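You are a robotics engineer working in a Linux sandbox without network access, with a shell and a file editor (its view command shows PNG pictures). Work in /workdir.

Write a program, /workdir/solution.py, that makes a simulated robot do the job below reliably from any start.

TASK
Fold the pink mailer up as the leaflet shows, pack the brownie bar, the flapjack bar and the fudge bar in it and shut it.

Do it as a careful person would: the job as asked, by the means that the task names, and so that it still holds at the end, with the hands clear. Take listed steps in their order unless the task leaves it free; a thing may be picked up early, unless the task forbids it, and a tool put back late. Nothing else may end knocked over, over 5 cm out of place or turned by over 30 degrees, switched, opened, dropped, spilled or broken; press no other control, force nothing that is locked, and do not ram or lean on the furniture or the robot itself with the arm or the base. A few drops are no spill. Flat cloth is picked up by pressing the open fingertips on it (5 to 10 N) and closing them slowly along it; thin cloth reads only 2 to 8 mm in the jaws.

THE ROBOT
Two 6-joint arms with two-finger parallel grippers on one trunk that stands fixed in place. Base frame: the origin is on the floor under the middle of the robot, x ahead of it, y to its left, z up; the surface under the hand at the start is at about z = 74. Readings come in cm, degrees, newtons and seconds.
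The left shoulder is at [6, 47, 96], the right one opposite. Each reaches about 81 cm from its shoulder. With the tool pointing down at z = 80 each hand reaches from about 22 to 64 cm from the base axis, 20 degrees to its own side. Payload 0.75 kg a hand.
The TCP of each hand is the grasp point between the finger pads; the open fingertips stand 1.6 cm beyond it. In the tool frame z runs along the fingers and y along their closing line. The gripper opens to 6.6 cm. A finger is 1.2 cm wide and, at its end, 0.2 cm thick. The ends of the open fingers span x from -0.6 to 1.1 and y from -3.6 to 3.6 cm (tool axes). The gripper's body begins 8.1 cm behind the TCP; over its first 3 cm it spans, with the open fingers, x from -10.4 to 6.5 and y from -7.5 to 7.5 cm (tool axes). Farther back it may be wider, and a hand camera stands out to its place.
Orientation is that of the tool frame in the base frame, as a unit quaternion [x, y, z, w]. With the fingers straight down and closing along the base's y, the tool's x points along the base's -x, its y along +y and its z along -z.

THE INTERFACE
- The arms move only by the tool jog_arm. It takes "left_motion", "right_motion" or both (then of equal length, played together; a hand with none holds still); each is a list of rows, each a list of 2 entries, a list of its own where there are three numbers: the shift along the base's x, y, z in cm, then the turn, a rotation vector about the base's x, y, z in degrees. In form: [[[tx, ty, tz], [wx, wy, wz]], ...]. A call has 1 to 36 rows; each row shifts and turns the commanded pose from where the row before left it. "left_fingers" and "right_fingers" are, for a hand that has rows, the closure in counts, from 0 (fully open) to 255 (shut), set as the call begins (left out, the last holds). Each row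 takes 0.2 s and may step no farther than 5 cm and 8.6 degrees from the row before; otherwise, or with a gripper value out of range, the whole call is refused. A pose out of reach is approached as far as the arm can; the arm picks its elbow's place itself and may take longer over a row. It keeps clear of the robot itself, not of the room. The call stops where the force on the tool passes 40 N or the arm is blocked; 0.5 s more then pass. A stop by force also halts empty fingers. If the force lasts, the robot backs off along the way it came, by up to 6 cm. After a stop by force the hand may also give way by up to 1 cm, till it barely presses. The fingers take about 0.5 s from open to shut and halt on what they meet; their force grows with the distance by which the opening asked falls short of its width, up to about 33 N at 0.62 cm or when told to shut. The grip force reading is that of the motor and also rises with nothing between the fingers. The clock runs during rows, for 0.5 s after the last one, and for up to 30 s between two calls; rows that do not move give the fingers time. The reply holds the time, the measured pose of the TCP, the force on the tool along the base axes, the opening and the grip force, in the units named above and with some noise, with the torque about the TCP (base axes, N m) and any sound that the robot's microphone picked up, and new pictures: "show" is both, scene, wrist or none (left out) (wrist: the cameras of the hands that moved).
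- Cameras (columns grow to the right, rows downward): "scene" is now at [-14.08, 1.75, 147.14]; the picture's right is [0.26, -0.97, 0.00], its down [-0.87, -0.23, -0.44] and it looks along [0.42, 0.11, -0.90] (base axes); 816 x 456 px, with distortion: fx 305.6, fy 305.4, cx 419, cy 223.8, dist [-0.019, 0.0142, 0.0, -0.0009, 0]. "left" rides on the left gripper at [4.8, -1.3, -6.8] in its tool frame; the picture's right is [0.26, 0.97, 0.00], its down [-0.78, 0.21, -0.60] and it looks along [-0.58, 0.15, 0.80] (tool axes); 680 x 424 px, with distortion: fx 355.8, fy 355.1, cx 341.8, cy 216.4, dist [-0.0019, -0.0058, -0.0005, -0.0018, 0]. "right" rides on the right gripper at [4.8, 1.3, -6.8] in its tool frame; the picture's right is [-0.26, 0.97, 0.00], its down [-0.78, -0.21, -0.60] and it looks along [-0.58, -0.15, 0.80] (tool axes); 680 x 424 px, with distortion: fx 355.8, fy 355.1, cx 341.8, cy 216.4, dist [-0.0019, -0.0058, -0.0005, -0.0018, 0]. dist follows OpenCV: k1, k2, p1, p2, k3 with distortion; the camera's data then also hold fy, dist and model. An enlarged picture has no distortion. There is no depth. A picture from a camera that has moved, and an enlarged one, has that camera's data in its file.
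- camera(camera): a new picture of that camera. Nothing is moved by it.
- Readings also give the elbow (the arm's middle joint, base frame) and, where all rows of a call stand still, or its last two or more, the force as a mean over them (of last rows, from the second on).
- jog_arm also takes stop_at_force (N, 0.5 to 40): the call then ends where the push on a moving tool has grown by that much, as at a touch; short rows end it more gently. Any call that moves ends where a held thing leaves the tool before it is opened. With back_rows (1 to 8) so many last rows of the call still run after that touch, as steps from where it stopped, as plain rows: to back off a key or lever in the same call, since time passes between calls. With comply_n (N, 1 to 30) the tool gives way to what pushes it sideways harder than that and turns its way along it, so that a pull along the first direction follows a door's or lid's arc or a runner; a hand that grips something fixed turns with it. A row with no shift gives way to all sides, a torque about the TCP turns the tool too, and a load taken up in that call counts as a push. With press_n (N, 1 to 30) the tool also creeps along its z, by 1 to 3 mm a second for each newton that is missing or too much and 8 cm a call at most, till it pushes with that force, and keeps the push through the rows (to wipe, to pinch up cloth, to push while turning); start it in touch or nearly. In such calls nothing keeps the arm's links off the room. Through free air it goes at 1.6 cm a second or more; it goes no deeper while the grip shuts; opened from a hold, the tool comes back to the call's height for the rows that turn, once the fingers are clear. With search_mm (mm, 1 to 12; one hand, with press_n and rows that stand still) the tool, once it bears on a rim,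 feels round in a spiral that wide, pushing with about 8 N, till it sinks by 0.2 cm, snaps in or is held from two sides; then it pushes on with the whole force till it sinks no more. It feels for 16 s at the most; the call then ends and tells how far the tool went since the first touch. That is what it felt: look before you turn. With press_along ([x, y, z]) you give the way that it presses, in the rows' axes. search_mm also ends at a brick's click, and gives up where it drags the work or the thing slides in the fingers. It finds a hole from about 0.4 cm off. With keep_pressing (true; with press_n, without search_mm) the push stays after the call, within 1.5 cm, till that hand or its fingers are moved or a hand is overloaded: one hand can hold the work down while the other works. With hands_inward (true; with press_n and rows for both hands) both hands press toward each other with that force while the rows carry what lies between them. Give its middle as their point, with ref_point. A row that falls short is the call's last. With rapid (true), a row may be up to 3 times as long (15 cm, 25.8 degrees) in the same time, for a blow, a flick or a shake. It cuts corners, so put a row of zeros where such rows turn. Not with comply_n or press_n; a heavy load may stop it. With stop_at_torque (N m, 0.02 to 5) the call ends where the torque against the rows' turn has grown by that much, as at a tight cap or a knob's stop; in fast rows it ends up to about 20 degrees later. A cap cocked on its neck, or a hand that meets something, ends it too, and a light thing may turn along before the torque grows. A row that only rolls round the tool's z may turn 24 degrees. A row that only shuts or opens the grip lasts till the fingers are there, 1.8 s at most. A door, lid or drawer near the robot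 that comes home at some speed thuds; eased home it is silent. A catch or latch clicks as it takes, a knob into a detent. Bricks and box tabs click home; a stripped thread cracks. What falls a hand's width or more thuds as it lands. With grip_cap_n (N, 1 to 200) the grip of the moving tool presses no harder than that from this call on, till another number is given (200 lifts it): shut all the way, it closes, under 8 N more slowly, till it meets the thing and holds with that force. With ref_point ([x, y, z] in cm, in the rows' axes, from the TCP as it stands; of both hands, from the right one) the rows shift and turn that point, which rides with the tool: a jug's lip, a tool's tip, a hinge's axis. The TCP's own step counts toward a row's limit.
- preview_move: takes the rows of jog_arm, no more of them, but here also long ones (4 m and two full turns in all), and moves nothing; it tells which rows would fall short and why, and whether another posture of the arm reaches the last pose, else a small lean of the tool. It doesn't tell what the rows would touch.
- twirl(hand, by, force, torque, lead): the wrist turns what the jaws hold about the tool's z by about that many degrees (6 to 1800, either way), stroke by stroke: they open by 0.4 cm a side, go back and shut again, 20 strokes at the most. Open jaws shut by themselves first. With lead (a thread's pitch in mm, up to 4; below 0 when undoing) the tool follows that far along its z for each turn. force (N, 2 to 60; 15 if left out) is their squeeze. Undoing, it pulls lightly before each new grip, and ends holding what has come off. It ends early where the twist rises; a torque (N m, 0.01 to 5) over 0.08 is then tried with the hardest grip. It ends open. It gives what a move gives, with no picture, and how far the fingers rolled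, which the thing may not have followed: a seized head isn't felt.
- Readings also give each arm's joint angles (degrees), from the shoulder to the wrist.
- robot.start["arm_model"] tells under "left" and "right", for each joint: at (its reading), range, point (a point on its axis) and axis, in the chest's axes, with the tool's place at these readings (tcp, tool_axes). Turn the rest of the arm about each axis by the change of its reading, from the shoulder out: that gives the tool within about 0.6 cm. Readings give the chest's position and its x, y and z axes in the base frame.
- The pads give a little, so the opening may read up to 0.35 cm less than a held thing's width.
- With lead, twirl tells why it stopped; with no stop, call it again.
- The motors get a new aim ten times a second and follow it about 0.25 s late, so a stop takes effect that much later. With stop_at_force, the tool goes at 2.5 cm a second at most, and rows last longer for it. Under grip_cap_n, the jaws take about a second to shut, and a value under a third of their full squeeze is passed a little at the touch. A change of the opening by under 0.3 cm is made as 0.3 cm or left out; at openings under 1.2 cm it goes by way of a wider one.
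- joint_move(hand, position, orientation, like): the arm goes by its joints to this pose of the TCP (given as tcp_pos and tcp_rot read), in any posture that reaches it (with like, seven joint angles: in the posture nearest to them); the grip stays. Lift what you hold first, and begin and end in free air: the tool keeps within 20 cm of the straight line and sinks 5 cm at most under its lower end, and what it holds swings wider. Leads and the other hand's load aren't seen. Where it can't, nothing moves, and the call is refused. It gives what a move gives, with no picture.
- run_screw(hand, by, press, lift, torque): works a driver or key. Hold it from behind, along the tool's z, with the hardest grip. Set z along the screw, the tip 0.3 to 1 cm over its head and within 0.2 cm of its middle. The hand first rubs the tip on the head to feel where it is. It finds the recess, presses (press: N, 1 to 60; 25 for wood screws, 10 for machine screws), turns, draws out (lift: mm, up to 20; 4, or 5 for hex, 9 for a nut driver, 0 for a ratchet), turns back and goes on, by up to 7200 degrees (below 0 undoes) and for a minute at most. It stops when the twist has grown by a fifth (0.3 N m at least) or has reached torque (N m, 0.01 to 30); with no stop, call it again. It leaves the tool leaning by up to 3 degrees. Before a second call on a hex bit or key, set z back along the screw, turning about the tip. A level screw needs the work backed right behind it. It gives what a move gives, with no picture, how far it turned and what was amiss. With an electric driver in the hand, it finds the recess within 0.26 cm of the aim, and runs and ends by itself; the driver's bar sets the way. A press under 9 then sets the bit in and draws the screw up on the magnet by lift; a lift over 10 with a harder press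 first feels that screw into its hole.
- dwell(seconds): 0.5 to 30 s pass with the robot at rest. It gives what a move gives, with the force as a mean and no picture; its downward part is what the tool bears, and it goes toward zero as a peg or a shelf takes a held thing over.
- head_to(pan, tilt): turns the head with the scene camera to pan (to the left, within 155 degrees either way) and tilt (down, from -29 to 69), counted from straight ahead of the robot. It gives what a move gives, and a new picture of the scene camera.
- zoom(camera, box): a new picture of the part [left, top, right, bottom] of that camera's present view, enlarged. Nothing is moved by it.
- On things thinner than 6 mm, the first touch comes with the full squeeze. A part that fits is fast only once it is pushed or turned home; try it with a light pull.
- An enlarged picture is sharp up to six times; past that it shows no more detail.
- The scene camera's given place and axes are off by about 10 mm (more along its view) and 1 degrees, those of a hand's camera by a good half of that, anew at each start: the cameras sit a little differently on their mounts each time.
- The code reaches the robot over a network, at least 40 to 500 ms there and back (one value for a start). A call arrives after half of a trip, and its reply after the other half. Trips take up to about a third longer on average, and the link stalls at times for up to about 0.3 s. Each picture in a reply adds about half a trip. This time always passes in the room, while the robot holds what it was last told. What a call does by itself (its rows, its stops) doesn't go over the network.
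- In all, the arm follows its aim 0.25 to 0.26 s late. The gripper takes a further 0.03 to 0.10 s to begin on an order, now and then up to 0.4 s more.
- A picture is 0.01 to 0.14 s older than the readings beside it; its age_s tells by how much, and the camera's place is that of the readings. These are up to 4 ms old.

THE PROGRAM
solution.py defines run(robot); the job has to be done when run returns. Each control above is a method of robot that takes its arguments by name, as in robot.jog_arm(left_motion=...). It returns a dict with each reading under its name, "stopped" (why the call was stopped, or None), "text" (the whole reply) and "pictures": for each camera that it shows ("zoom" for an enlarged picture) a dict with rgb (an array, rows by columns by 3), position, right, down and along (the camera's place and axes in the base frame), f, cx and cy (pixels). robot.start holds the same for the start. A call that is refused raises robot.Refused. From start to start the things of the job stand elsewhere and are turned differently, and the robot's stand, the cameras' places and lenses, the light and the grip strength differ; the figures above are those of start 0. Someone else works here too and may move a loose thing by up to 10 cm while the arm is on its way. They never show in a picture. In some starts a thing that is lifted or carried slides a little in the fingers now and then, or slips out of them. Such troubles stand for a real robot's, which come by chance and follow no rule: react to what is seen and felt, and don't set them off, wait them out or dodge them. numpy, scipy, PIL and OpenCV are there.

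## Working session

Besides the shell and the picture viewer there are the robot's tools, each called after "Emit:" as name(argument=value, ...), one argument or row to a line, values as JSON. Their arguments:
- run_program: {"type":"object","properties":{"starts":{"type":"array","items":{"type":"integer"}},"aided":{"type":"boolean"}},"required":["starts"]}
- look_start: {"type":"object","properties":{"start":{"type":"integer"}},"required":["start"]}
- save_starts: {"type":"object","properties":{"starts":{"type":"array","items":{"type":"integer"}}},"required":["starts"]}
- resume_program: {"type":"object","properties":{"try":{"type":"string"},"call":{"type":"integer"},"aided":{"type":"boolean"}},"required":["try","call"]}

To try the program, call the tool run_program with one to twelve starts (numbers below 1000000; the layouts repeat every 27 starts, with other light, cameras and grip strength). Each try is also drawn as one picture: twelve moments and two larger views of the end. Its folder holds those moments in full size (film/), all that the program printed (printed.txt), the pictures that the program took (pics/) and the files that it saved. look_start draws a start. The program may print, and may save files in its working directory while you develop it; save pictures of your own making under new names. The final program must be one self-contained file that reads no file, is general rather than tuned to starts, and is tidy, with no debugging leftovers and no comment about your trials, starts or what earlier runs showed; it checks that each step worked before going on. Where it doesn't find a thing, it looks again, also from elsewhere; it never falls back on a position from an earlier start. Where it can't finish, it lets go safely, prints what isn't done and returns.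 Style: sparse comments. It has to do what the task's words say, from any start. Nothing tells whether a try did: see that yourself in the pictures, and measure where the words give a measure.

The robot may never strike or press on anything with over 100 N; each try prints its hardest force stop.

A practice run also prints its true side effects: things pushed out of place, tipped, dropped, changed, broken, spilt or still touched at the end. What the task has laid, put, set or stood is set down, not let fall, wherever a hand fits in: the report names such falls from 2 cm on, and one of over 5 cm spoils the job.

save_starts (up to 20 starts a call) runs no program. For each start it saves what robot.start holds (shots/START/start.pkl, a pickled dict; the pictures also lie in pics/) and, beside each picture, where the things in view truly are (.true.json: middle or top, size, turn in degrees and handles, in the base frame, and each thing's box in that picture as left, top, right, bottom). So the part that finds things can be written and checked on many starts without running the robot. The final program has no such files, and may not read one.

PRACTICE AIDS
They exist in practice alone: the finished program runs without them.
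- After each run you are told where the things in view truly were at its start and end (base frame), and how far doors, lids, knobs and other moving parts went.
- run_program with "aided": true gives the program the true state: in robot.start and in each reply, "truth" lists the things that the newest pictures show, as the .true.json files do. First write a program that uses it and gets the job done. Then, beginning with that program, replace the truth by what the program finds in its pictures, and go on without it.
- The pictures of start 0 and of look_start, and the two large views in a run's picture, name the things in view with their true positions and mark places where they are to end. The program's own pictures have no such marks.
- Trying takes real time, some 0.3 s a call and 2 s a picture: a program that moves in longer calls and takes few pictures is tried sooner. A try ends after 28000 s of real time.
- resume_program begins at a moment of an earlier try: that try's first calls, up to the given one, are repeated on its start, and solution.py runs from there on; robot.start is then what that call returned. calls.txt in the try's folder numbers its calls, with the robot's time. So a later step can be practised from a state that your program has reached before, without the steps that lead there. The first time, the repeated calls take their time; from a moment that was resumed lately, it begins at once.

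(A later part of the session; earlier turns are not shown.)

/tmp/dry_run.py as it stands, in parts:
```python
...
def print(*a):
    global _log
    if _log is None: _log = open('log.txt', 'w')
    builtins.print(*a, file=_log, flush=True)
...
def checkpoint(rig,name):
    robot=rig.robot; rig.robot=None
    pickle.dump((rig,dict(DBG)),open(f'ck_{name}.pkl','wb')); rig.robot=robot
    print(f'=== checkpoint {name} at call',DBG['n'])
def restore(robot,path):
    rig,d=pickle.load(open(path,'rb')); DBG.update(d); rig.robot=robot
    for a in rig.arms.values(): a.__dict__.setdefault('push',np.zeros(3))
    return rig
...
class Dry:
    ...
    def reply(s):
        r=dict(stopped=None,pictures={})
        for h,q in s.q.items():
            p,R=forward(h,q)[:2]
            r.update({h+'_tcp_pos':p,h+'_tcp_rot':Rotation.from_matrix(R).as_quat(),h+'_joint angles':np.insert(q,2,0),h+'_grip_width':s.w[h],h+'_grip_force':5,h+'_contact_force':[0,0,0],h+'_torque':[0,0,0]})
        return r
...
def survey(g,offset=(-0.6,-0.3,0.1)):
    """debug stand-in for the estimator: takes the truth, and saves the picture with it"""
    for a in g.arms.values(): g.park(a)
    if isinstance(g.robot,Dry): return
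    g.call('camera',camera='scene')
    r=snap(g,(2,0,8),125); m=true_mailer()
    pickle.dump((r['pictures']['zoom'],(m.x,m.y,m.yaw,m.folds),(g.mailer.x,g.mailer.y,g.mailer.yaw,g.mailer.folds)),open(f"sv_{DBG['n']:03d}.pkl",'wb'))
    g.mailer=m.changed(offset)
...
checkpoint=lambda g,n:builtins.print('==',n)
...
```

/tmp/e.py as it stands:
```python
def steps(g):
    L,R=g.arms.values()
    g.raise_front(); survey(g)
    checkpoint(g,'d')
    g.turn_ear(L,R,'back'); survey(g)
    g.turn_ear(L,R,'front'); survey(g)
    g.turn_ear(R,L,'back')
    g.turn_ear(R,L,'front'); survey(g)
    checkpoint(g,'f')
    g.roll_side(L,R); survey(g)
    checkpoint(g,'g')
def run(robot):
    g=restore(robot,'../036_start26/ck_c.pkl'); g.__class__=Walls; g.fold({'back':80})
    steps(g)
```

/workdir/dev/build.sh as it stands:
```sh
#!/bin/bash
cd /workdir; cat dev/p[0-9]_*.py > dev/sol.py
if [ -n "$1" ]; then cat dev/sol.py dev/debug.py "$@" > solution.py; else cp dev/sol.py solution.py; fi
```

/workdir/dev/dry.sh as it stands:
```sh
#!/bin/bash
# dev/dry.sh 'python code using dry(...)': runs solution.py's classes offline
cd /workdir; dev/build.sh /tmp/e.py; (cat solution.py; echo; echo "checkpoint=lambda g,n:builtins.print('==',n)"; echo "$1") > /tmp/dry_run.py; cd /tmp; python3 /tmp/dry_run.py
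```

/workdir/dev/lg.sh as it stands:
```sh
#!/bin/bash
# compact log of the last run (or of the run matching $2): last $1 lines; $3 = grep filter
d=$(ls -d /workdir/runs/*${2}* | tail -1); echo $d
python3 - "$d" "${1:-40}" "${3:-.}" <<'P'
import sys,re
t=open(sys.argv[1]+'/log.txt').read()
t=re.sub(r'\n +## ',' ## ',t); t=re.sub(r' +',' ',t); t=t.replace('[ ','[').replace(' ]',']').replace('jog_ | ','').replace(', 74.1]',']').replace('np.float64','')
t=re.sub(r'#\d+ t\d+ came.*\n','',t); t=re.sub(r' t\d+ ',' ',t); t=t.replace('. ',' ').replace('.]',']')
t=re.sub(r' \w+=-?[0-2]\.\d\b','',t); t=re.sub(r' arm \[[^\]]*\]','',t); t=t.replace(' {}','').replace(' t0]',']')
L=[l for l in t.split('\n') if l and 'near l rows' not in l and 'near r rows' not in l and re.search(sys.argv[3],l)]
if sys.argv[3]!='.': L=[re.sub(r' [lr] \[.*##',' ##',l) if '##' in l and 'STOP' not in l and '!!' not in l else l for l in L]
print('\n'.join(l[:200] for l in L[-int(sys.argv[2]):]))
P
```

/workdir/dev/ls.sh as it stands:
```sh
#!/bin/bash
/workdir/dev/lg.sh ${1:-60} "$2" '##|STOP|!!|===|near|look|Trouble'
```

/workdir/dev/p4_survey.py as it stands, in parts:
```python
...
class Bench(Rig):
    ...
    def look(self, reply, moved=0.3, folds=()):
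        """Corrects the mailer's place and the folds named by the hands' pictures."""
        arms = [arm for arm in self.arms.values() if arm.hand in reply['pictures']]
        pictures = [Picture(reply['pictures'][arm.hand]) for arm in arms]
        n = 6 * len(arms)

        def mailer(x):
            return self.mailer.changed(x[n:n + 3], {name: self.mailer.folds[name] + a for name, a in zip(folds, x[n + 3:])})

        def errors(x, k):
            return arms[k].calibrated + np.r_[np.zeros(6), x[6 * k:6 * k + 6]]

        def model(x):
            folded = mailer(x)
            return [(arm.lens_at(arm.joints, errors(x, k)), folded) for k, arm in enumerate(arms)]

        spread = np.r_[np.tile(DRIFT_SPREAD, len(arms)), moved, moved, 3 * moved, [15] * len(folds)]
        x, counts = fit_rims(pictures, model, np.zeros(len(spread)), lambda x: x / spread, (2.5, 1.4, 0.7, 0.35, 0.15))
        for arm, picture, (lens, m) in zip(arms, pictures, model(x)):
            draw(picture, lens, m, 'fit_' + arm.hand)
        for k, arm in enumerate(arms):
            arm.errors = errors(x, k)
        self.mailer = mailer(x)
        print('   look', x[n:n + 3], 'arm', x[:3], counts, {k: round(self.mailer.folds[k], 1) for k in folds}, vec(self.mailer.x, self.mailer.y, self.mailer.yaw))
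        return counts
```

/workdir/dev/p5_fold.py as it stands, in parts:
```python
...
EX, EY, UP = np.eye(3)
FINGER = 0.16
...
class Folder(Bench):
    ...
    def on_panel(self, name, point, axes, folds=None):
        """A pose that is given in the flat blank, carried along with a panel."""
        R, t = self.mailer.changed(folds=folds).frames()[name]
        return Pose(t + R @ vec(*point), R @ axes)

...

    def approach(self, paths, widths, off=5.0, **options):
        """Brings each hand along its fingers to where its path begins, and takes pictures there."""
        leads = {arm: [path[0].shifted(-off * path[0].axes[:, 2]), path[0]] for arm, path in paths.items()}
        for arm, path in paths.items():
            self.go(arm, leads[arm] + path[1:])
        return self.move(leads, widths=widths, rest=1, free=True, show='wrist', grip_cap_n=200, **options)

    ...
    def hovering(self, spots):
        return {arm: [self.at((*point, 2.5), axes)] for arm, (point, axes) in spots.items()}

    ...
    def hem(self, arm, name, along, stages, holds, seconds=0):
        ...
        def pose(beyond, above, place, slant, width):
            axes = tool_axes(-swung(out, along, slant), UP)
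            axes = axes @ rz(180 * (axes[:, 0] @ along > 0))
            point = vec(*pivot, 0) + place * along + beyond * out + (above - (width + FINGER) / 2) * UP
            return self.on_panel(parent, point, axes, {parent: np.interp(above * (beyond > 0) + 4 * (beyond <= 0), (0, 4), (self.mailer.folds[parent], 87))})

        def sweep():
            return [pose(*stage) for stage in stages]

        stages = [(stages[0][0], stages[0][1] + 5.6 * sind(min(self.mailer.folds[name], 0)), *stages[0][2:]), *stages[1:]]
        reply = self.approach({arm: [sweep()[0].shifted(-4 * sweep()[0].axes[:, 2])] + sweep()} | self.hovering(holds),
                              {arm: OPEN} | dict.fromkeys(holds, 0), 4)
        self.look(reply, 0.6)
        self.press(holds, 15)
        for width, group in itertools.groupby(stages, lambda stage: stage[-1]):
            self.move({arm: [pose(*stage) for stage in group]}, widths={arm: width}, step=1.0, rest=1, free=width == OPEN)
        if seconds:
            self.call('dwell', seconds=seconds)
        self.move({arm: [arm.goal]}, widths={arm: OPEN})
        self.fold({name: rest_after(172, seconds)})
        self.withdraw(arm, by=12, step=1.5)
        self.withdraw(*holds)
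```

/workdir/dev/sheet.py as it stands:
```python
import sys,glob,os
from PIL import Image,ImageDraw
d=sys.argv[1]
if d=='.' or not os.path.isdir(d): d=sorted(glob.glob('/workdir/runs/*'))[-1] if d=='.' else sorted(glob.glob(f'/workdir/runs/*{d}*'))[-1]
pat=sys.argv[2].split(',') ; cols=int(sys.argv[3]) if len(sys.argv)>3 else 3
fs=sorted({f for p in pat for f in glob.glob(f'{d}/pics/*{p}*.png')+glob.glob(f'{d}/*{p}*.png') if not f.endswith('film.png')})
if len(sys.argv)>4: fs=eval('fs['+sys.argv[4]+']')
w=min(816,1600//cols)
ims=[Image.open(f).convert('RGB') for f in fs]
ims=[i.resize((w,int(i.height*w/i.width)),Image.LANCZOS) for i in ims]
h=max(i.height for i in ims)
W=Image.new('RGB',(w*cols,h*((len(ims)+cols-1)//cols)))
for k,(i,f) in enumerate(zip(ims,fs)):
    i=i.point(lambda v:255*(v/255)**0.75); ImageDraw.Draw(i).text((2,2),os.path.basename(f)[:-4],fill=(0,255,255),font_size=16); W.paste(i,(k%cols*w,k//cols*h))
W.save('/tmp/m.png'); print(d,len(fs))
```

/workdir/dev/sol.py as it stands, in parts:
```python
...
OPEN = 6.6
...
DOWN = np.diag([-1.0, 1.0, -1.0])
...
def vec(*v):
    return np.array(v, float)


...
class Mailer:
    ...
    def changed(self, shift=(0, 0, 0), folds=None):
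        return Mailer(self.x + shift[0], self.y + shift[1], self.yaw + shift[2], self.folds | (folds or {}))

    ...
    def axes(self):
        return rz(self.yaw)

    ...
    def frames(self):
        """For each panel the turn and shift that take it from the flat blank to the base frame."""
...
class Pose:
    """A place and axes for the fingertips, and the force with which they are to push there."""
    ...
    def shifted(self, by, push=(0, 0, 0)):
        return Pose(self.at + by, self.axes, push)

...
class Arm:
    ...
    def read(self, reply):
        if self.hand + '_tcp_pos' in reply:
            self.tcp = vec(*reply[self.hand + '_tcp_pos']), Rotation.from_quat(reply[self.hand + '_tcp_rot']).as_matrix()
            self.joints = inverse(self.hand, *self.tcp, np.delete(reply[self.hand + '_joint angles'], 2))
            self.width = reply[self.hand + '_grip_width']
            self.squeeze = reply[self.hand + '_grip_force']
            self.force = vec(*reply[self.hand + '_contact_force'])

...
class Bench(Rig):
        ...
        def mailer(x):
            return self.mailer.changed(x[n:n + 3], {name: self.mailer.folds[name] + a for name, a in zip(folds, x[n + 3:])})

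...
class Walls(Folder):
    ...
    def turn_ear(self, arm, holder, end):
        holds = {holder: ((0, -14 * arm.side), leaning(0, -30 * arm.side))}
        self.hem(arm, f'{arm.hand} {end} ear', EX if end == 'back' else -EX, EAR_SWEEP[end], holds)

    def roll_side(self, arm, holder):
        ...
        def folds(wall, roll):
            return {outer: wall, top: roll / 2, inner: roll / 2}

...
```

```bash
cd /workdir; python3 - <<'E'
import re
p='dev/p5_fold.py'; s=open(p).read()
s=s.replace("""    def approach(self, paths, widths, off=5.0, **options):
        \"\"\"Brings each hand along its fingers to where its path begins, and takes pictures there.\"\"\"""","""    def approach(self, paths, widths, off=5.0, show='wrist'):
        \"\"\"Brings each hand along its fingers to where its path begins, and takes pictures there.\"\"\"""")
s=s.replace("free=True, show='wrist', grip_cap_n=200, **options)","free=True, show=show, grip_cap_n=200)")
s=s.replace("""        reply = self.approach({arm: [sweep()[0].shifted(-4 * sweep()[0].axes[:, 2])] + sweep()} | self.hovering(holds),
                              {arm: OPEN} | dict.fromkeys(holds, 0), 4)
        self.look(reply, 0.6)
""","""        self.approach({arm: [sweep()[0].shifted(-4 * sweep()[0].axes[:, 2])] + sweep()} | self.hovering(holds),
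                      {arm: OPEN} | dict.fromkeys(holds, 0), 4, None)
""")
open(p,'w').write(s)
p='dev/p4_survey.py'; s=open(p).read()
s=s.replace("if arm.hand in reply['pictures']]","if arm.hand in reply['pictures'] and arm.width > 5]")
open(p,'w').write(s)
s=open('/tmp/e.py').read()
s=s[:s.index('def steps')]+'''def steps(g):
    L,R=g.arms.values()
    g.turn_ear(L,R,'front'); survey(g)
    checkpoint(g,'f')
    g.roll_side(L,R); survey(g)
    checkpoint(g,'g')
def run(robot):
    g=restore(robot,'../042_start26/ck_f.pkl'); g.__class__=Walls
    steps(g)
'''
open('/tmp/e.py','w').write(s)
E
dev/build.sh /tmp/e.py
```

```text
(no output)
```

Emit:
resume_program(
  try="042_start26",
  call=196,
  aided=true,
)

```text
start 26: the program crashed; ended at 499 s after 7 calls; force stops 1, the hardest at 42 N; side effects: bake box right side is still touched; picture: runs/043_start26/film.png
truly, at the start (base frame, cm): pink mailer middle [31.5, -3.0, 74.1], turned -87.0 degrees; brownie bar middle [32.6, 32.6, 74.9], turned 144.0 degrees; pink mailer inside top [31.9, -2.9, 74.2], turned -87.0 degrees; flapjack bar middle [30.5, -34.2, 74.8], turned 31.0 degrees; fudge bar middle [51.3, -31.8, 74.8], turned 109.0 degrees; pink mailer left outer wall middle [30.9, 9.8, 74.1], turned to 0.0 degrees (shut 90.0, open 0.0); pink mailer left back ear middle [40.1, 9.5, 74.1], turned to 0.0 degrees (shut 90.0, open 0.0); pink mailer left wall top middle [30.7, 13.2, 74.1], turned to 0.0 degrees (shut 90.0, open 0.0); pink mailer left inner wall middle [30.6, 16.6, 74.1], turned to 0.0 degrees (shut 90.0, open 0.0); pink mailer back wall middle [40.8, -2.5, 74.1], turned to -0.0 degrees (shut 90.0, open 0.0); pink mailer left front ear middle [21.8, 8.6, 74.1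], turned to -0.0 degrees (shut 90.0, open 0.0); pink mailer left lid wing middle [49.6, 9.1, 74.1], turned to 0.0 degrees (shut 90.0, open 0.0); pink mailer right inner wall middle [32.5, -22.6, 74.1], turned to 0.0 degrees (shut 90.0, open 0.0); pink mailer right wall top middle [32.3, -19.2, 74.1], turned to 0.0 degrees (shut 90.0, open 0.0); pink mailer front wall middle [22.3, -3.4, 74.1], turned to 0.0 degrees (shut 90.0, open 0.0); pink mailer right outer wall middle [32.2, -15.7, 74.1], turned to 0.0 degrees (shut 90.0, open 0.0)
truly, at the end (base frame, cm): pink mailer middle [41.5, 4.6, 74.1], turned -91.0 degrees; brownie bar middle [32.6, 32.6, 74.9], turned 144.0 degrees; pink mailer inside top [41.9, 4.6, 74.2], turned -91.0 degrees; flapjack bar middle [30.5, -34.2, 74.8], turned 31.0 degrees; fudge bar middle [51.3, -31.8, 74.8], turned 109.0 degrees; pink mailer right wall top middle [41.2, -11.7, 74.1], turned to 0.6 degrees (shut 90.0, open 0.0); pink mailer right outer wall middle [41.3, -8.2, 74.1], turned to -0.0 degrees (shut 90.0, open 0.0); pink mailer right inner wall middle [41.2, -15.0, 74.2], turned to 0.4 degrees (shut 90.0, open 0.0); pink mailer left front ear middle [35.1, 16.7, 77.1], turned to 1.2 degrees (shut 90.0, open 0.0); pink mailer right back ear middle [45.5, -4.8, 77.7], turned to 90.7 degrees (shut 90.0, open 0.0); pink mailer right front ear middle [37.4, -4.7, 77.6], turned to 90.8 degrees (shut 90.0, open 0.0); pink mailer left outer wall middle [41.7, 17.4, 74.1], turned to -0.0 degrees (shut 90.0, open 0.0); pink mailer left wall top middle [41.8, 20.8, 74.1], turned to 0.8 degrees (shut 90.0, open 0.0); pink mailer left inner wall middle [41.8, 24.2, 74.2], turned to 0.1 degrees (shut 90.0, open 0.0); pink mailer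 right lid wing middle [50.2, -6.8, 86.3], turned to 0.0 degrees (shut 90.0, open 0.0); pink mailer front wall middle [34.8, 4.7, 77.2], turned to 79.2 degrees (shut 90.0, open 0.0)
truly, parts that move: pink mailer left outer wall turns from 90 (shut) to 0 (open) degrees: 0 at the start, 0 to 0.5 on the way, -0 at the end; pink mailer left back ear turns from 90 (shut) to 0 (open) degrees: 0 at the start, 0 to 172 on the way, 96.5 at the end; pink mailer left wall top turns from 90 (shut) to 0 (open) degrees: 0 at the start, 0 to 0.8 on the way, 0.8 at the end; pink mailer left inner wall turns from 90 (shut) to 0 (open) degrees: 0 at the start, 0 to 0.1 on the way, 0.1 at the end; pink mailer back wall turns from 90 (shut) to 0 (open) degrees: -0 at the start, -0 to 84.9 on the way, 76.7 at the end; pink mailer left front ear turns from 90 (shut) to 0 (open) degrees: -0 at the start, -2.7 to 1.2 on the way, 1.2 at the end; pink mailer left lid wing turns from 90 (shut) to 0 (open) degrees: 0 at the start, 0 to 8.9 on the way, 8.9 at the end; pink mailer right inner wall turns from 90 (shut) to 0 (open) degrees: 0 at the start, 0 to 0.4 on the way, 0.4 at the end
Traceback (most recent call last):
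  File "solution.py", line 1186, in run
    steps(g)
    ~~~~~^^^
  File "solution.py", line 1180, in steps
    g.turn_ear(L,R,'front'); survey(g)
    ~~~~~~~~~~^^^^^^^^^^^^^
  File "solution.py", line 971, in turn_ear
    self.hem(arm, f'{arm.hand} {end} ear', EX if end == 'back' else -EX, EAR_SWEEP[end], holds)
    ~~~~~~~~^^^^^^^^^^^^^^^^^^^^^^^^^^^^^^^^^^^^^^^^^^^^^^^^^^^^^^^^^^^^^^^^^^^^^^^^^^^^^^^^^^^
  File "solution.py", line 863, in hem
    self.move({arm: [pose(*stage) for stage in group]}, widths={arm: width}, step=1.0, rest=1, free=width == OPEN)
    ~~~~~~~~~^^^^^^^^^^^^^^^^^^^^^^^^^^^^^^^^^^^^^^^^^^^^^^^^^^^^^^^^^^^^^^^^^^^^^^^^^^^^^^^^^^^^^^^^^^^^^^^^^^^^^
  File "solution.py", line 1140, in _dbg_move
    r=_move(self,paths,*a,**k)
  File "solution.py", line 615, in move
    raise Trouble(reply['stopped'] or 'a hand fell short of its goal')
sol_dbg.Trouble: stopped in row 6 (left hand): the force on the tool passed its limit at 42 N (the readings are from after the stop); the commanded pose is now the measured one
```

```bash
cd /workdir; dev/ls.sh 40; python3 dev/sheet.py . zoom 4
```

```text
/workdir/runs/043_start26
#203 l [-11.63 13.63 1.1] e[-5.95 4.28 -0.9] F[2 2 -0] w6.60/1 STOP stopped in row 6 (left hand): the force on the tool passed its limit at 42 N (the readings
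/workdir/runs/043_start26 1
```

View /tmp/m.png

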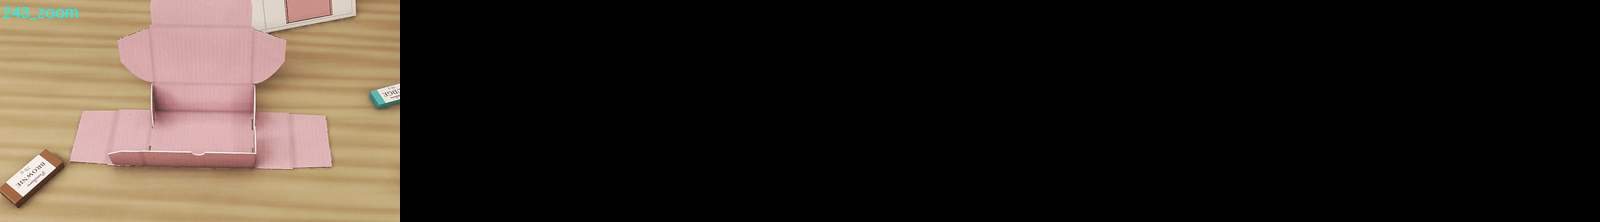

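```bash
cd /workdir; python3 - <<'E'
p='dev/p5_fold.py'; s=open(p).read()
old=s[s.index("            point = vec(*pivot, 0) + place * along + beyond * out + (above"):s.index("        def sweep():")]
new="""            lean = np.interp(above * (beyond > 0) + 4 * (beyond <= 0), (0, 4), (self.mailer.folds[parent], 88))
            finger = self.on_panel(parent, vec(*pivot, 0) + place * along + beyond * out + above * UP, axes, {parent: lean}).at
            square = self.mailer.changed(folds={parent: 88}).frames()[parent][0]
            return Pose(finger - square[:, 2] * (width + FINGER) / 2, square @ axes)

"""
s=s.replace(old,new); open(p,'w').write(s)
E
dev/dry.sh "g=dry(Walls,Mailer(40.5,4,0,{'back':77,'front':79,'left wing':9,'left back ear':95,'right back ear':90,'right front ear':90})); DBG['lim']=0.6; steps(g)"; dev/build.sh /tmp/e.py
```

```text
== f
== g
```

Emit:
resume_program(
  try="042_start26",
  call=196,
  aided=true,
)

```text
start 26: the program ran to its end; ended at 621 s after 70 calls; force stops 0; side effects: none; picture: runs/044_start26/film.png
truly, at the start (base frame, cm): pink mailer middle [31.5, -3.0, 74.1], turned -87.0 degrees; brownie bar middle [32.6, 32.6, 74.9], turned 144.0 degrees; pink mailer inside top [31.9, -2.9, 74.2], turned -87.0 degrees; flapjack bar middle [30.5, -34.2, 74.8], turned 31.0 degrees; fudge bar middle [51.3, -31.8, 74.8], turned 109.0 degrees; pink mailer left outer wall middle [30.9, 9.8, 74.1], turned to 0.0 degrees (shut 90.0, open 0.0); pink mailer left back ear middle [40.1, 9.5, 74.1], turned to 0.0 degrees (shut 90.0, open 0.0); pink mailer left wall top middle [30.7, 13.2, 74.1], turned to 0.0 degrees (shut 90.0, open 0.0); pink mailer left inner wall middle [30.6, 16.6, 74.1], turned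 to 0.0 degrees (shut 90.0, open 0.0); pink mailer back wall middle [40.8, -2.5, 74.1], turned to -0.0 degrees (shut 90.0, open 0.0); pink mailer left front ear middle [21.8, 8.6, 74.1], turned to -0.0 degrees (shut 90.0, open 0.0); pink mailer left lid wing middle [49.6, 9.1, 74.1], turned to 0.0 degrees (shut 90.0, open 0.0); pink mailer right inner wall middle [32.5, -22.6, 74.1], turned to 0.0 degrees (shut 90.0, open 0.0); pink mailer right wall top middle [32.3, -19.2, 74.1], turned to 0.0 degrees (shut 90.0, open 0.0); pink mailer front wall middle [22.3, -3.4, 74.1], turned to 0.0 degrees (shut 90.0, open 0.0); pink mailer right outer wall middle [32.2, -15.7, 74.1], turned to 0.0 degrees (shut 90.0, open 0.0)
truly, at the end (base frame, cm): pink mailer middle [36.9, 6.8, 80.1], turned -90.0 degrees; brownie bar middle [32.6, 32.6, 74.9], turned 144.0 degrees; pink mailer inside top [37.1, 6.8, 79.7], turned -90.0 degrees; flapjack bar middle [30.5, -34.2, 74.8], turned 31.0 degrees; fudge bar middle [51.3, -31.8, 74.8], turned 109.0 degrees; pink mailer right inner wall middle [37.2, -12.8, 80.1], turned to 1.0 degrees (shut 90.0, open 0.0); pink mailer left wall top middle [42.3, 20.2, 81.2], turned to 26.2 degrees (shut 90.0, open 0.0); pink mailer left front ear middle [39.5, 16.2, 84.6], turned to 88.9 degrees (shut 90.0, open 0.0); pink mailer right wall top middle [37.0, -9.5, 80.1], turned to 1.1 degrees (shut 90.0, open 0.0); pink mailer left inner wall middle [44.0, 17.5, 81.5], turned to 69.8 degrees (shut 90.0, open 0.0); pink mailer left outer wall middle [39.5, 18.3, 80.6], turned to 53.7 degrees (shut 90.0, open 0.0); pink mailer right front ear middle [39.4, -3.4, 84.7], turned to 71.9 degrees (shut 90.0, open 0.0); pink mailer right outer wall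 middle [37.0, -6.0, 80.1], turned to 1.1 degrees (shut 90.0, open 0.0); pink mailer front wall middle [38.7, 6.8, 87.2], turned to 81.2 degrees (shut 90.0, open 0.0); pink mailer left back ear middle [41.3, 16.2, 76.8], turned to 88.3 degrees (shut 90.0, open 0.0); pink mailer left lid wing middle [50.8, 17.9, 74.5], turned to 8.9 degrees (shut 90.0, open 0.0)
truly, parts that move: pink mailer left outer wall turns from 90 (shut) to 0 (open) degrees: 0 at the start, 0 to 93.9 on the way, 53.7 at the end; pink mailer left back ear turns from 90 (shut) to 0 (open) degrees: 0 at the start, 0 to 105.8 on the way, 88.3 at the end; pink mailer left wall top turns from 90 (shut) to 0 (open) degrees: 0 at the start, -0.7 to 56.8 on the way, 26.2 at the end; pink mailer left inner wall turns from 90 (shut) to 0 (open) degrees: 0 at the start, 0 to 121.9 on the way, 69.8 at the end; pink mailer back wall turns from 90 (shut) to 0 (open) degrees: -0 at the start, -0 to 82.2 on the way, 81.4 at the end; pink mailer left front ear turns from 90 (shut) to 0 (open) degrees: -0 at the start, -0 to 172 on the way, 88.9 at the end; pink mailer left lid wing turns from 90 (shut) to 0 (open) degrees: 0 at the start, 0 to 8.9 on the way, 8.9 at the end; pink mailer right inner wall turns from 90 (shut) to 0 (open) degrees: 0 at the start, 0 to 1 on the way, 1 at the end
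```

```bash
cd /workdir; dev/ls.sh 40; python3 dev/sheet.py . zoom 4
```

```text
/workdir/runs/044_start26
#212 zoom ## [[41.3, 4.3] -1] lfe=91 rfe=91 lbe=96 rbe=91 lw=8.9
=== checkpoint f at call 212
#215 ## [[41.3, 4.3] -1] F=79 B=76 lfe=91 rfe=91 lbe=96 lw=8.9
 look [-0.11 0.43 -0.77] [22 0] {'left inner': (0.8)} [40.59 4.43 -1.67]
#216 ## [[41.3, 4.3] -1] F=79 B=76 lfe=91 rfe=91 lbe=96 lw=8.9
 look [-0.01 -0.04 0.02] [22 0] [40.57 4.39 -1.66]
#221 ## [[41.3, 4.3] -1] F=79 B=76 lfe=91 rfe=91 lbe=96 li=4.7 lw=8.9
 look [0.01 -0.03 -0.04] [20 0] {'left inner': (4.6)} [40.58 4.36 -1.7]
#222 ## [[41.3, 4.3] -1] F=79 B=76 lfe=91 rfe=91 lbe=96 li=4.7 lw=8.9
 look [0.04 -0.04 0.13] [22 0] [40.62 4.32 -1.57]
#227 ## [[41.4, 4.1] -1] F=79 B=76 lfe=91 rfe=91 lbe=96 li=7.8 lw=8.9
 look [0.03 -0.06 -0.09] [21 0] {'left inner': (7.7)} [40.65 4.26 -1.66]
#233 ## [[41.4, 4.1] -1] F=79 B=76 rfe=88 rbe=91 li=7.8
 look [0.13 0.05 -0.2] [27 1] {'left inner': (6.7)} [40.79 4.31 -1.86]
#238 zoom ## [[41.4, 4.1] -1] F=79 B=76 lfe=91 rfe=73 rbe=91 lo=43 lt=8.4 li=19 lw=8.9
#240 zoom ## [[41.4, 4.1] -1] F=79 B=76 lfe=91 rfe=73 rbe=91 lo=84 lt=8.0 li=19 lw=8.9
#242 zoom ## [[41.4, 4.2] -1] F=79 B=76 lfe=98 rfe=73 lbe=96 rbe=91 lo=92 lt=16 li=30
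#244 zoom ## [[41.4, 4.2] -1] F=79 B=76 lfe=102 rfe=73 lbe=100 rbe=91 lo=92 lt=18 li=34
#246 zoom ## [[41.4, 4.2] -1] F=79 B=76 lfe=109 rfe=73 lbe=105 rbe=91 lo=94 lt=24 li=48
#248 zoom ## [[41.4, 4.2] -1] F=79 B=76 lfe=91 rfe=73 lbe=97 rbe=91 lo=90 lt=26 li=59
#250 zoom ## [[41.4, 4.2] -1] F=79 B=77 lfe=104 rfe=73 lbe=102 rbe=91 lo=93 lt=15 li=93
#252 zoom ## [[41.4, 4.2] -1] F=79 B=77 lfe=98 rfe=73 lbe=96 rbe=91 lo=92 lt=9.8 li=106
#256 zoom ## [[41.1, 4.5] -2] F=80 B=80 lfe=90 rfe=71 lbe=90 rbe=90 lo=90 lt=36 li=116 lw=8.9
#258 zoom ## [[41.1, 4.5] -2] F=81 B=81 lfe=90 rfe=71 lbe=90 rbe=90 lo=90 lt=48 li=118 lw=8.9
#260 zoom ## [[41.2, 4.4] -2] F=82 B=82 lfe=90 rfe=71 lbe=90 rbe=90 lo=90 lt=57 li=121 lw=8.9
#262 zoom ## [[41.1, 5.4] -2] F=82 B=82 lfe=90 rfe=72 lbe=90 rbe=90 lo=89 lt=45 li=112 lw=8.9
#266 zoom ## [[36.9, 6.8, 80.1] 0 t78] F=81 lfe=89 rfe=72 lbe=88 lo=54 lt=26 li=70 lw=8.9
=== checkpoint g at call 266
/workdir/runs/044_start26 15
```

View /tmp/m.png

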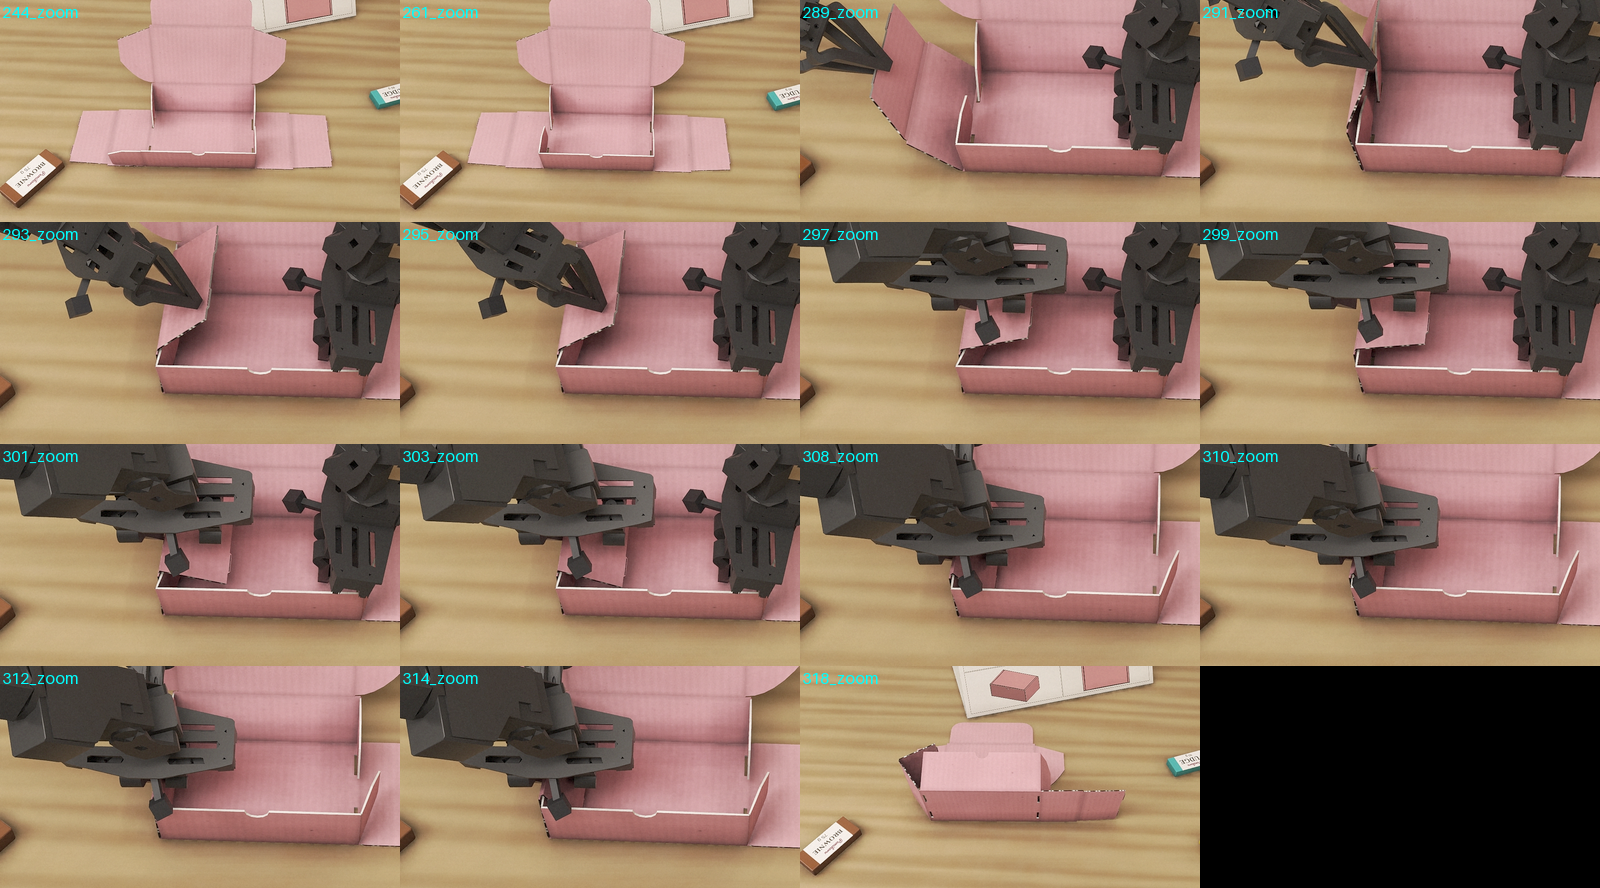

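```bash
cd /workdir; grep -E "^#(24[7-9]|25[0-9]|26[0-3]) " runs/044_start26/log.txt | grep -v zoom | sed 's/  */ /g' | cut -c1-200
python3 -c "
import pickle
s=pickle.load(open('shots/26/start.pkl','rb')); print(list(s))"
```

```text
#247 t598 jog_ | l [-1.07 7.84 7.6 ] e[-0.07 -0.08 0.3 ] F[ 7. -10. -2.] w3.79/0
#249 t600 jog_ | l [-0.78 7.42 5.9 ] e[ 0.22 -0.5 1.4 ] F[ 0. -1. 17.] w3.77/0
#251 t602 jog_ | l [-0.38 7.21 5.29] e[ 0.62 -0.71 3.09] F[-10. 9. 36.] w4.01/7
#253 t605 jog_ | r [-2.01 -8.22 8.98] e[-0.01 -0.14 -0.9 ] F[ 9. 12. -3.] w0.00/24
#255 t609 jog_ | l [-1. 8.4 2.67] e[-0. -0.12 0.47] F[ 4. -7. 0.] w2.75/7
#257 t612 jog_ | l [-0.91 8.97 2.64] e[ 0.09 -0.15 0.44] F[ 6. -8. -0.] w1.60/11
#259 t613 jog_ | l [-0.97 9.25 2.59] e[ 0.03 -0.27 0.39] F[ 6. -8. -0.] w0.70/11
#261 t615 jog_ | l [-0.97 9.44 2.5 ] e[ 0.03 -0.08 0.3 ] F[ 6. -7. 0.] w2.55/0
#263 t618 jog_ | l [-4.75 9.72 10.55] e[-0.37 0.2 0.01] F[ 4. -5. -4.] w2.31/1
['stopped', 'text', 'time', 'left_tcp_pos', 'left_tcp_rot', 'left_contact_force', 'left_torque', 'left_grip_width', 'left_grip_force', 'left_joint angles', 'left_elbow', 'right_tcp_pos', 'right_tcp_rot', 'right_contact_force', 'right_torque', 'right_grip_width', 'right_grip_force', 'right_joint angles', 'right_elbow', 'chest position', 'chest axes', 'head pan, tilt', 'pictures', 'arm_model']
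```

```bash
cd /workdir; python3 - <<'E'
import cv2,numpy as np
d='/workdir/runs/044_start26/pics/'
ims=[cv2.imread(d+n+'_zoom.png') for n in ('301','303')]
cv2.imwrite('/tmp/m.png',np.hstack(ims))
E
grep -E "^#(24[3-9]|25[0-3]) " runs/044_start26/log.txt | grep -v zoom | sed 's/  */ /g' | cut -c1-200; ls runs/044_start26/film; cat runs/044_start26/printed.txt | tail
```

```text
#243 t592 jog_ | l [-2.33 5.74 9.41] e[ 0.05 -0.12 0.38] F[-0. 1. -2.] w2.58/0
#245 t596 jog_ | l [-1.67 6.4 8.28] e[-0.17 -0.02 0.21] F[-6. 9. 3.] w2.58/0
#247 t598 jog_ | l [-1.07 7.84 7.6 ] e[-0.07 -0.08 0.3 ] F[ 7. -10. -2.] w3.79/0
#249 t600 jog_ | l [-0.78 7.42 5.9 ] e[ 0.22 -0.5 1.4 ] F[ 0. -1. 17.] w3.77/0
#251 t602 jog_ | l [-0.38 7.21 5.29] e[ 0.62 -0.71 3.09] F[-10. 9. 36.] w4.01/7
#253 t605 jog_ | r [-2.01 -8.22 8.98] e[-0.01 -0.14 -0.9 ] F[ 9. 12. -3.] w0.00/24
00_481s.png
01_507s.png
02_507s.png
03_516s.png
04_544s.png
05_544s.png
06_573s.png
07_573s.png
08_605s.png
09_620s.png
10_620s.png
11_621s.png
```

View /tmp/m.png

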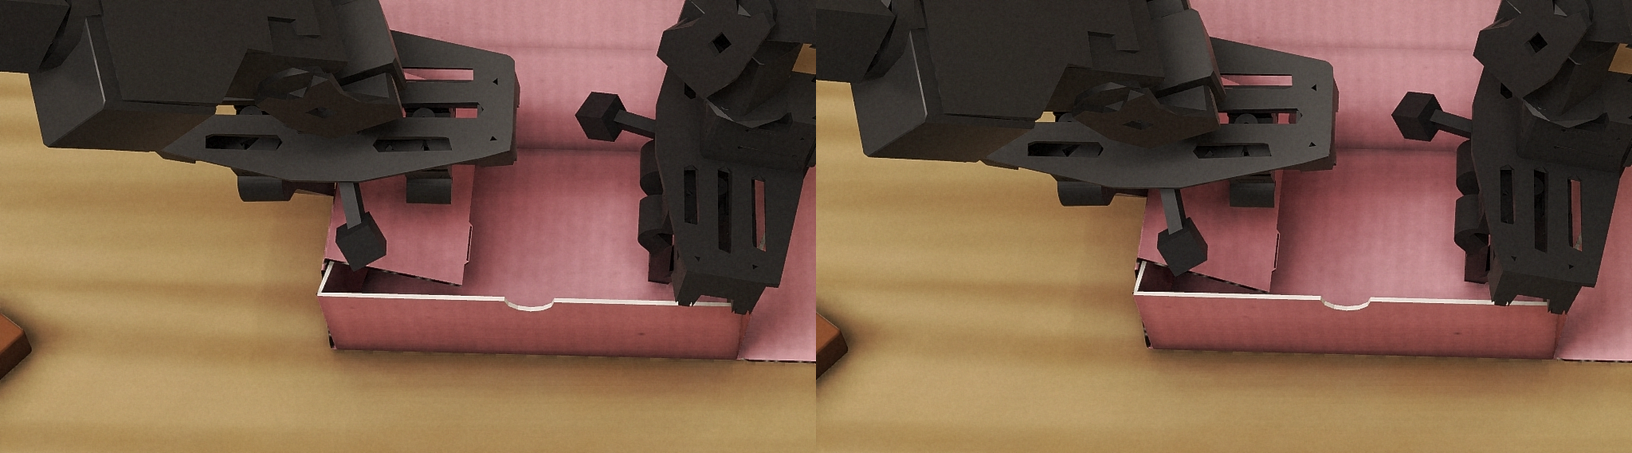

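```bash
cd /workdir
for r in 040 041; do grep -o "##.*" runs/${r}_start26/log.txt | grep -E "F=" | sed 's/  */ /g' | awk '!s[$0]++' | head -14; echo; done; grep -E "^#1(2[89]|3[0-4]) " runs/042_start26/log.txt | sed 's/  */ /g'; grep -E "^#1(2[5-9]|3[0-9]) " runs/041_start26/log.txt | sed 's/  */ /g' | cut -c1-150; grep -i "turns from" runs/04[01]_start26/*.txt | head -3
```

```text
## [[41.1, 4.1, 74.1] -1 t0] F=1.2 B=80 Lid=-0.6 lfe=1.2 lbe=1.0 lo=0.5 ro=0.5 lw=8.8
## [[41.1, 4.0, 74.1] -1 t0] F=4.9 B=78 Lid=-0.6 lfe=1.2 lbe=1.0 lo=0.4 ro=0.3 lw=8.8
## [[41.1, 3.8, 74.1] -2 t0] F=6.7 B=76 Lid=-0.6 lfe=1.1 lbe=1.0 lw=8.8
## [[41.1, 3.8, 74.1] -2 t0] F=6.7 B=76 Lid=-0.6 lfe=1.1 rbe=-1.3
## [[41.4, 3.9, 74.1] -4 t0] F=49 B=76 Lid=-0.6 lfe=1.1 rbe=-1.3
## [[41.5, 3.9, 74.1] -4 t0] F=152 B=76 Lid=-0.6 lfe=-31 rfe=-31 rbe=-1.3 ro=0.3
## [[41.5, 3.9, 74.1] -4 t0] F=80 B=76 Lid=-0.6 lfe=-20 rfe=-20 rbe=-1.3 ro=0.3
## [[41.3, 3.8, 74.1] -4 t0] F=80 Lid=0.4 lfe=-20 rfe=-20 rbe=-1.3 rt=0.4 lw=8.9
## [[41.5, 3.7, 74.1] -4 t0] F=80 B=68 Lid=0.8 lfe=-20 lbe=91 lt=0.5 lw=8.9
## [[41.5, 3.7, 74.1] -4 t0] F=80 lfe=-20 rfe=-20 rbe=92 lt=0.5 rt=0.4
## [[41.5, 3.8, 74.1] -4 t0] F=80 lfe=-20 rfe=-20 rbe=92 lt=0.5 rt=0.4
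## [[41.4, 3.6, 74.1] -4 t0] F=80 Lid=0.8 lfe=-20 rfe=-20 lbe=91 rbe=92 rt=0.4 lw=8.9

## [[41.1, 4.1, 74.1] -1 t0] F=1.2 B=80 Lid=-0.6 lfe=1.2 lbe=1.0 lo=0.5 ro=0.5 lw=8.8
## [[41.0, 4.1, 74.1] -1 t0] F=5.5 B=78 Lid=-0.6 lfe=1.2 lbe=1.0 lw=8.8
## [[41.0, 3.9, 74.1] 0 t0] F=5.9 B=75 Lid=-0.6 lfe=1.1 lbe=1.0 lw=8.8
## [[41.1, 3.9, 74.1] 0 t0] F=11 B=75 Lid=-0.6 lfe=1.1 lbe=1.0 lw=8.8
## [[41.1, 3.9, 74.1] 0 t0] F=11 B=75 Lid=-0.6 lfe=1.1 rbe=-1.3
## [[41.3, 4.0, 74.3] -1 t1] F=49 B=75 Lid=-0.6 lfe=1.1 rfe=0.5 rbe=-1.3 ro=1.5
## [[41.4, 4.0, 74.1] -1 t0] F=152 B=75 Lid=-0.6 lfe=-30 rfe=-30 rbe=-1.3
## [[41.3, 3.8, 74.1] -2 t0] F=95 B=75 Lid=-0.6 lfe=-34 rfe=-34 rbe=-1.3 lw=8.8
## [[41.3, 4.0, 74.1] -1 t0] F=88 lfe=-31 rfe=-34 lbe=93 rbe=-1.2 lo=0.6 rt=0.3
## [[41.3, 4.0, 74.1] -1 t0] F=93 lfe=-16 rfe=-34 lbe=93 rbe=-1.2 lo=0.5 rt=0.3
## [[41.4, 4.1, 74.1] -2 t0] F=89 lfe=-9.2 rfe=-34 lbe=93 rbe=-1.2 lo=0.5 rt=0.3
## [[41.3, 4.1, 74.1] -2 t0] F=93 B=78 Lid=0.4 lfe=-21 lbe=93 lt=0.4 lw=9.0
## [[41.3, 4.1, 74.1] -2 t0] F=93 lfe=-21 rfe=-34 lbe=93 lt=0.4 lw=9.0
## [[41.3, 4.1, 74.1] -2 t0] F=90 lfe=-21 rfe=-33 lbe=93 rbe=95 lt=0.4

#128 t316 jog_ | r [ 3.01 -8.34 -0.02] e[ 0.01 -0.04 -0.12] F[-7. -5. 21.] w0.00/24
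#129 t319 jog_ | l [-7.89 2.98 4.53] e[-0.6 -0.02 -0.12] F[ 4. -11. -7.] w6.60/0
#130 t322 jog_ | l [0.17 2.51 5.55] e[-0.33 -0.49 0.33] F[-8. 9. 6.] w6.58/0
#131 t322 zoom
#132 t344 dwel
#133 t347 jog_ | l [-5.64 3.31 11.87] e[ 0.12 0.31 -0.22] F[-0. 1. -8.] w6.60/0
#134 t349 jog_ | l [-9.7 3.12 16.36] e[ 0.08 0.12 -0.19] F[ 3. -10. -3.] w6.60/0 | r [ 3.12 -12.83 3.82] e[ 0.12 -0.29 -0.52] F[ 8. 6. -8.] w0.00/24
#125 t305 jog_ | l [-8.91 3.93 1.41] e[ 0.02 -0.07 0.03] F[-7. 7. 12.] w5.36/0
#126 t308 jog_ | l [-9.6 3.98 5.85] e[-0.15 -0.02 -0.07] F[ 2. -2. 3.] w6.60/0
#127 t310 jog_ | l [-9.56 3.97 1.45] e[-0.01 -0.03 -0.26] F[ 1. -2. 4.] w6.60/0
#128 t312 jog_ | l [-9.62 3.85 0.73] e[-0.07 -0.15 0.03] F[-3. 5. 3.] w6.60/0
#129 t314 jog_ | l [-9.65 3.97 0.06] e[-0.1 -0.03 0.15] F[-2. 6. 25.] w6.58/0
#130 t320 jog_ | l [-9.84 3.95 0.05] e[-0.29 -0.05 0.14] F[-5. 5. 24.] w6.02/5
#131 t324 jog_ | l [-9.34 4. 1.66] e[-0.4 -0. 0.32] F[-11. 9. 17.] w5.92/6
#132 t327 jog_ | l [-9.71 4.06 5.99] e[-0.16 0.06 0.08] F[ 2. -2. 3.] w6.56/0
#133 t329 jog_ | l [-9.57 4.21 1.81] e[-0.17 0.21 0.07] F[-2. 2. 3.] w6.56/0
#134 t331 jog_ | l [-9.34 4.06 0.56] e[ 0.06 0.06 -0.19] F[-6. 8. 3.] w6.56/0
#135 t333 jog_ | l [-9.23 3.84 0.07] e[ 0.17 -0.16 0.13] F[-2. 0. 22.] w6.54/0
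#136 t339 jog_ | l [-9.13 3.86 0.05] e[ 0.27 -0.14 0.11] F[-2. 2. 21.] w6.22/8
#137 t343 jog_ | l [-8.78 3.92 1.57] e[ 0.11 -0.08 0.19] F[-7. 6. 15.] w6.15/5
#138 t346 jog_ | l [-9.63 4.09 5.92] e[-0.23 0.09 -0.02] F[ 1. -1. 3.] w6.54/0
```

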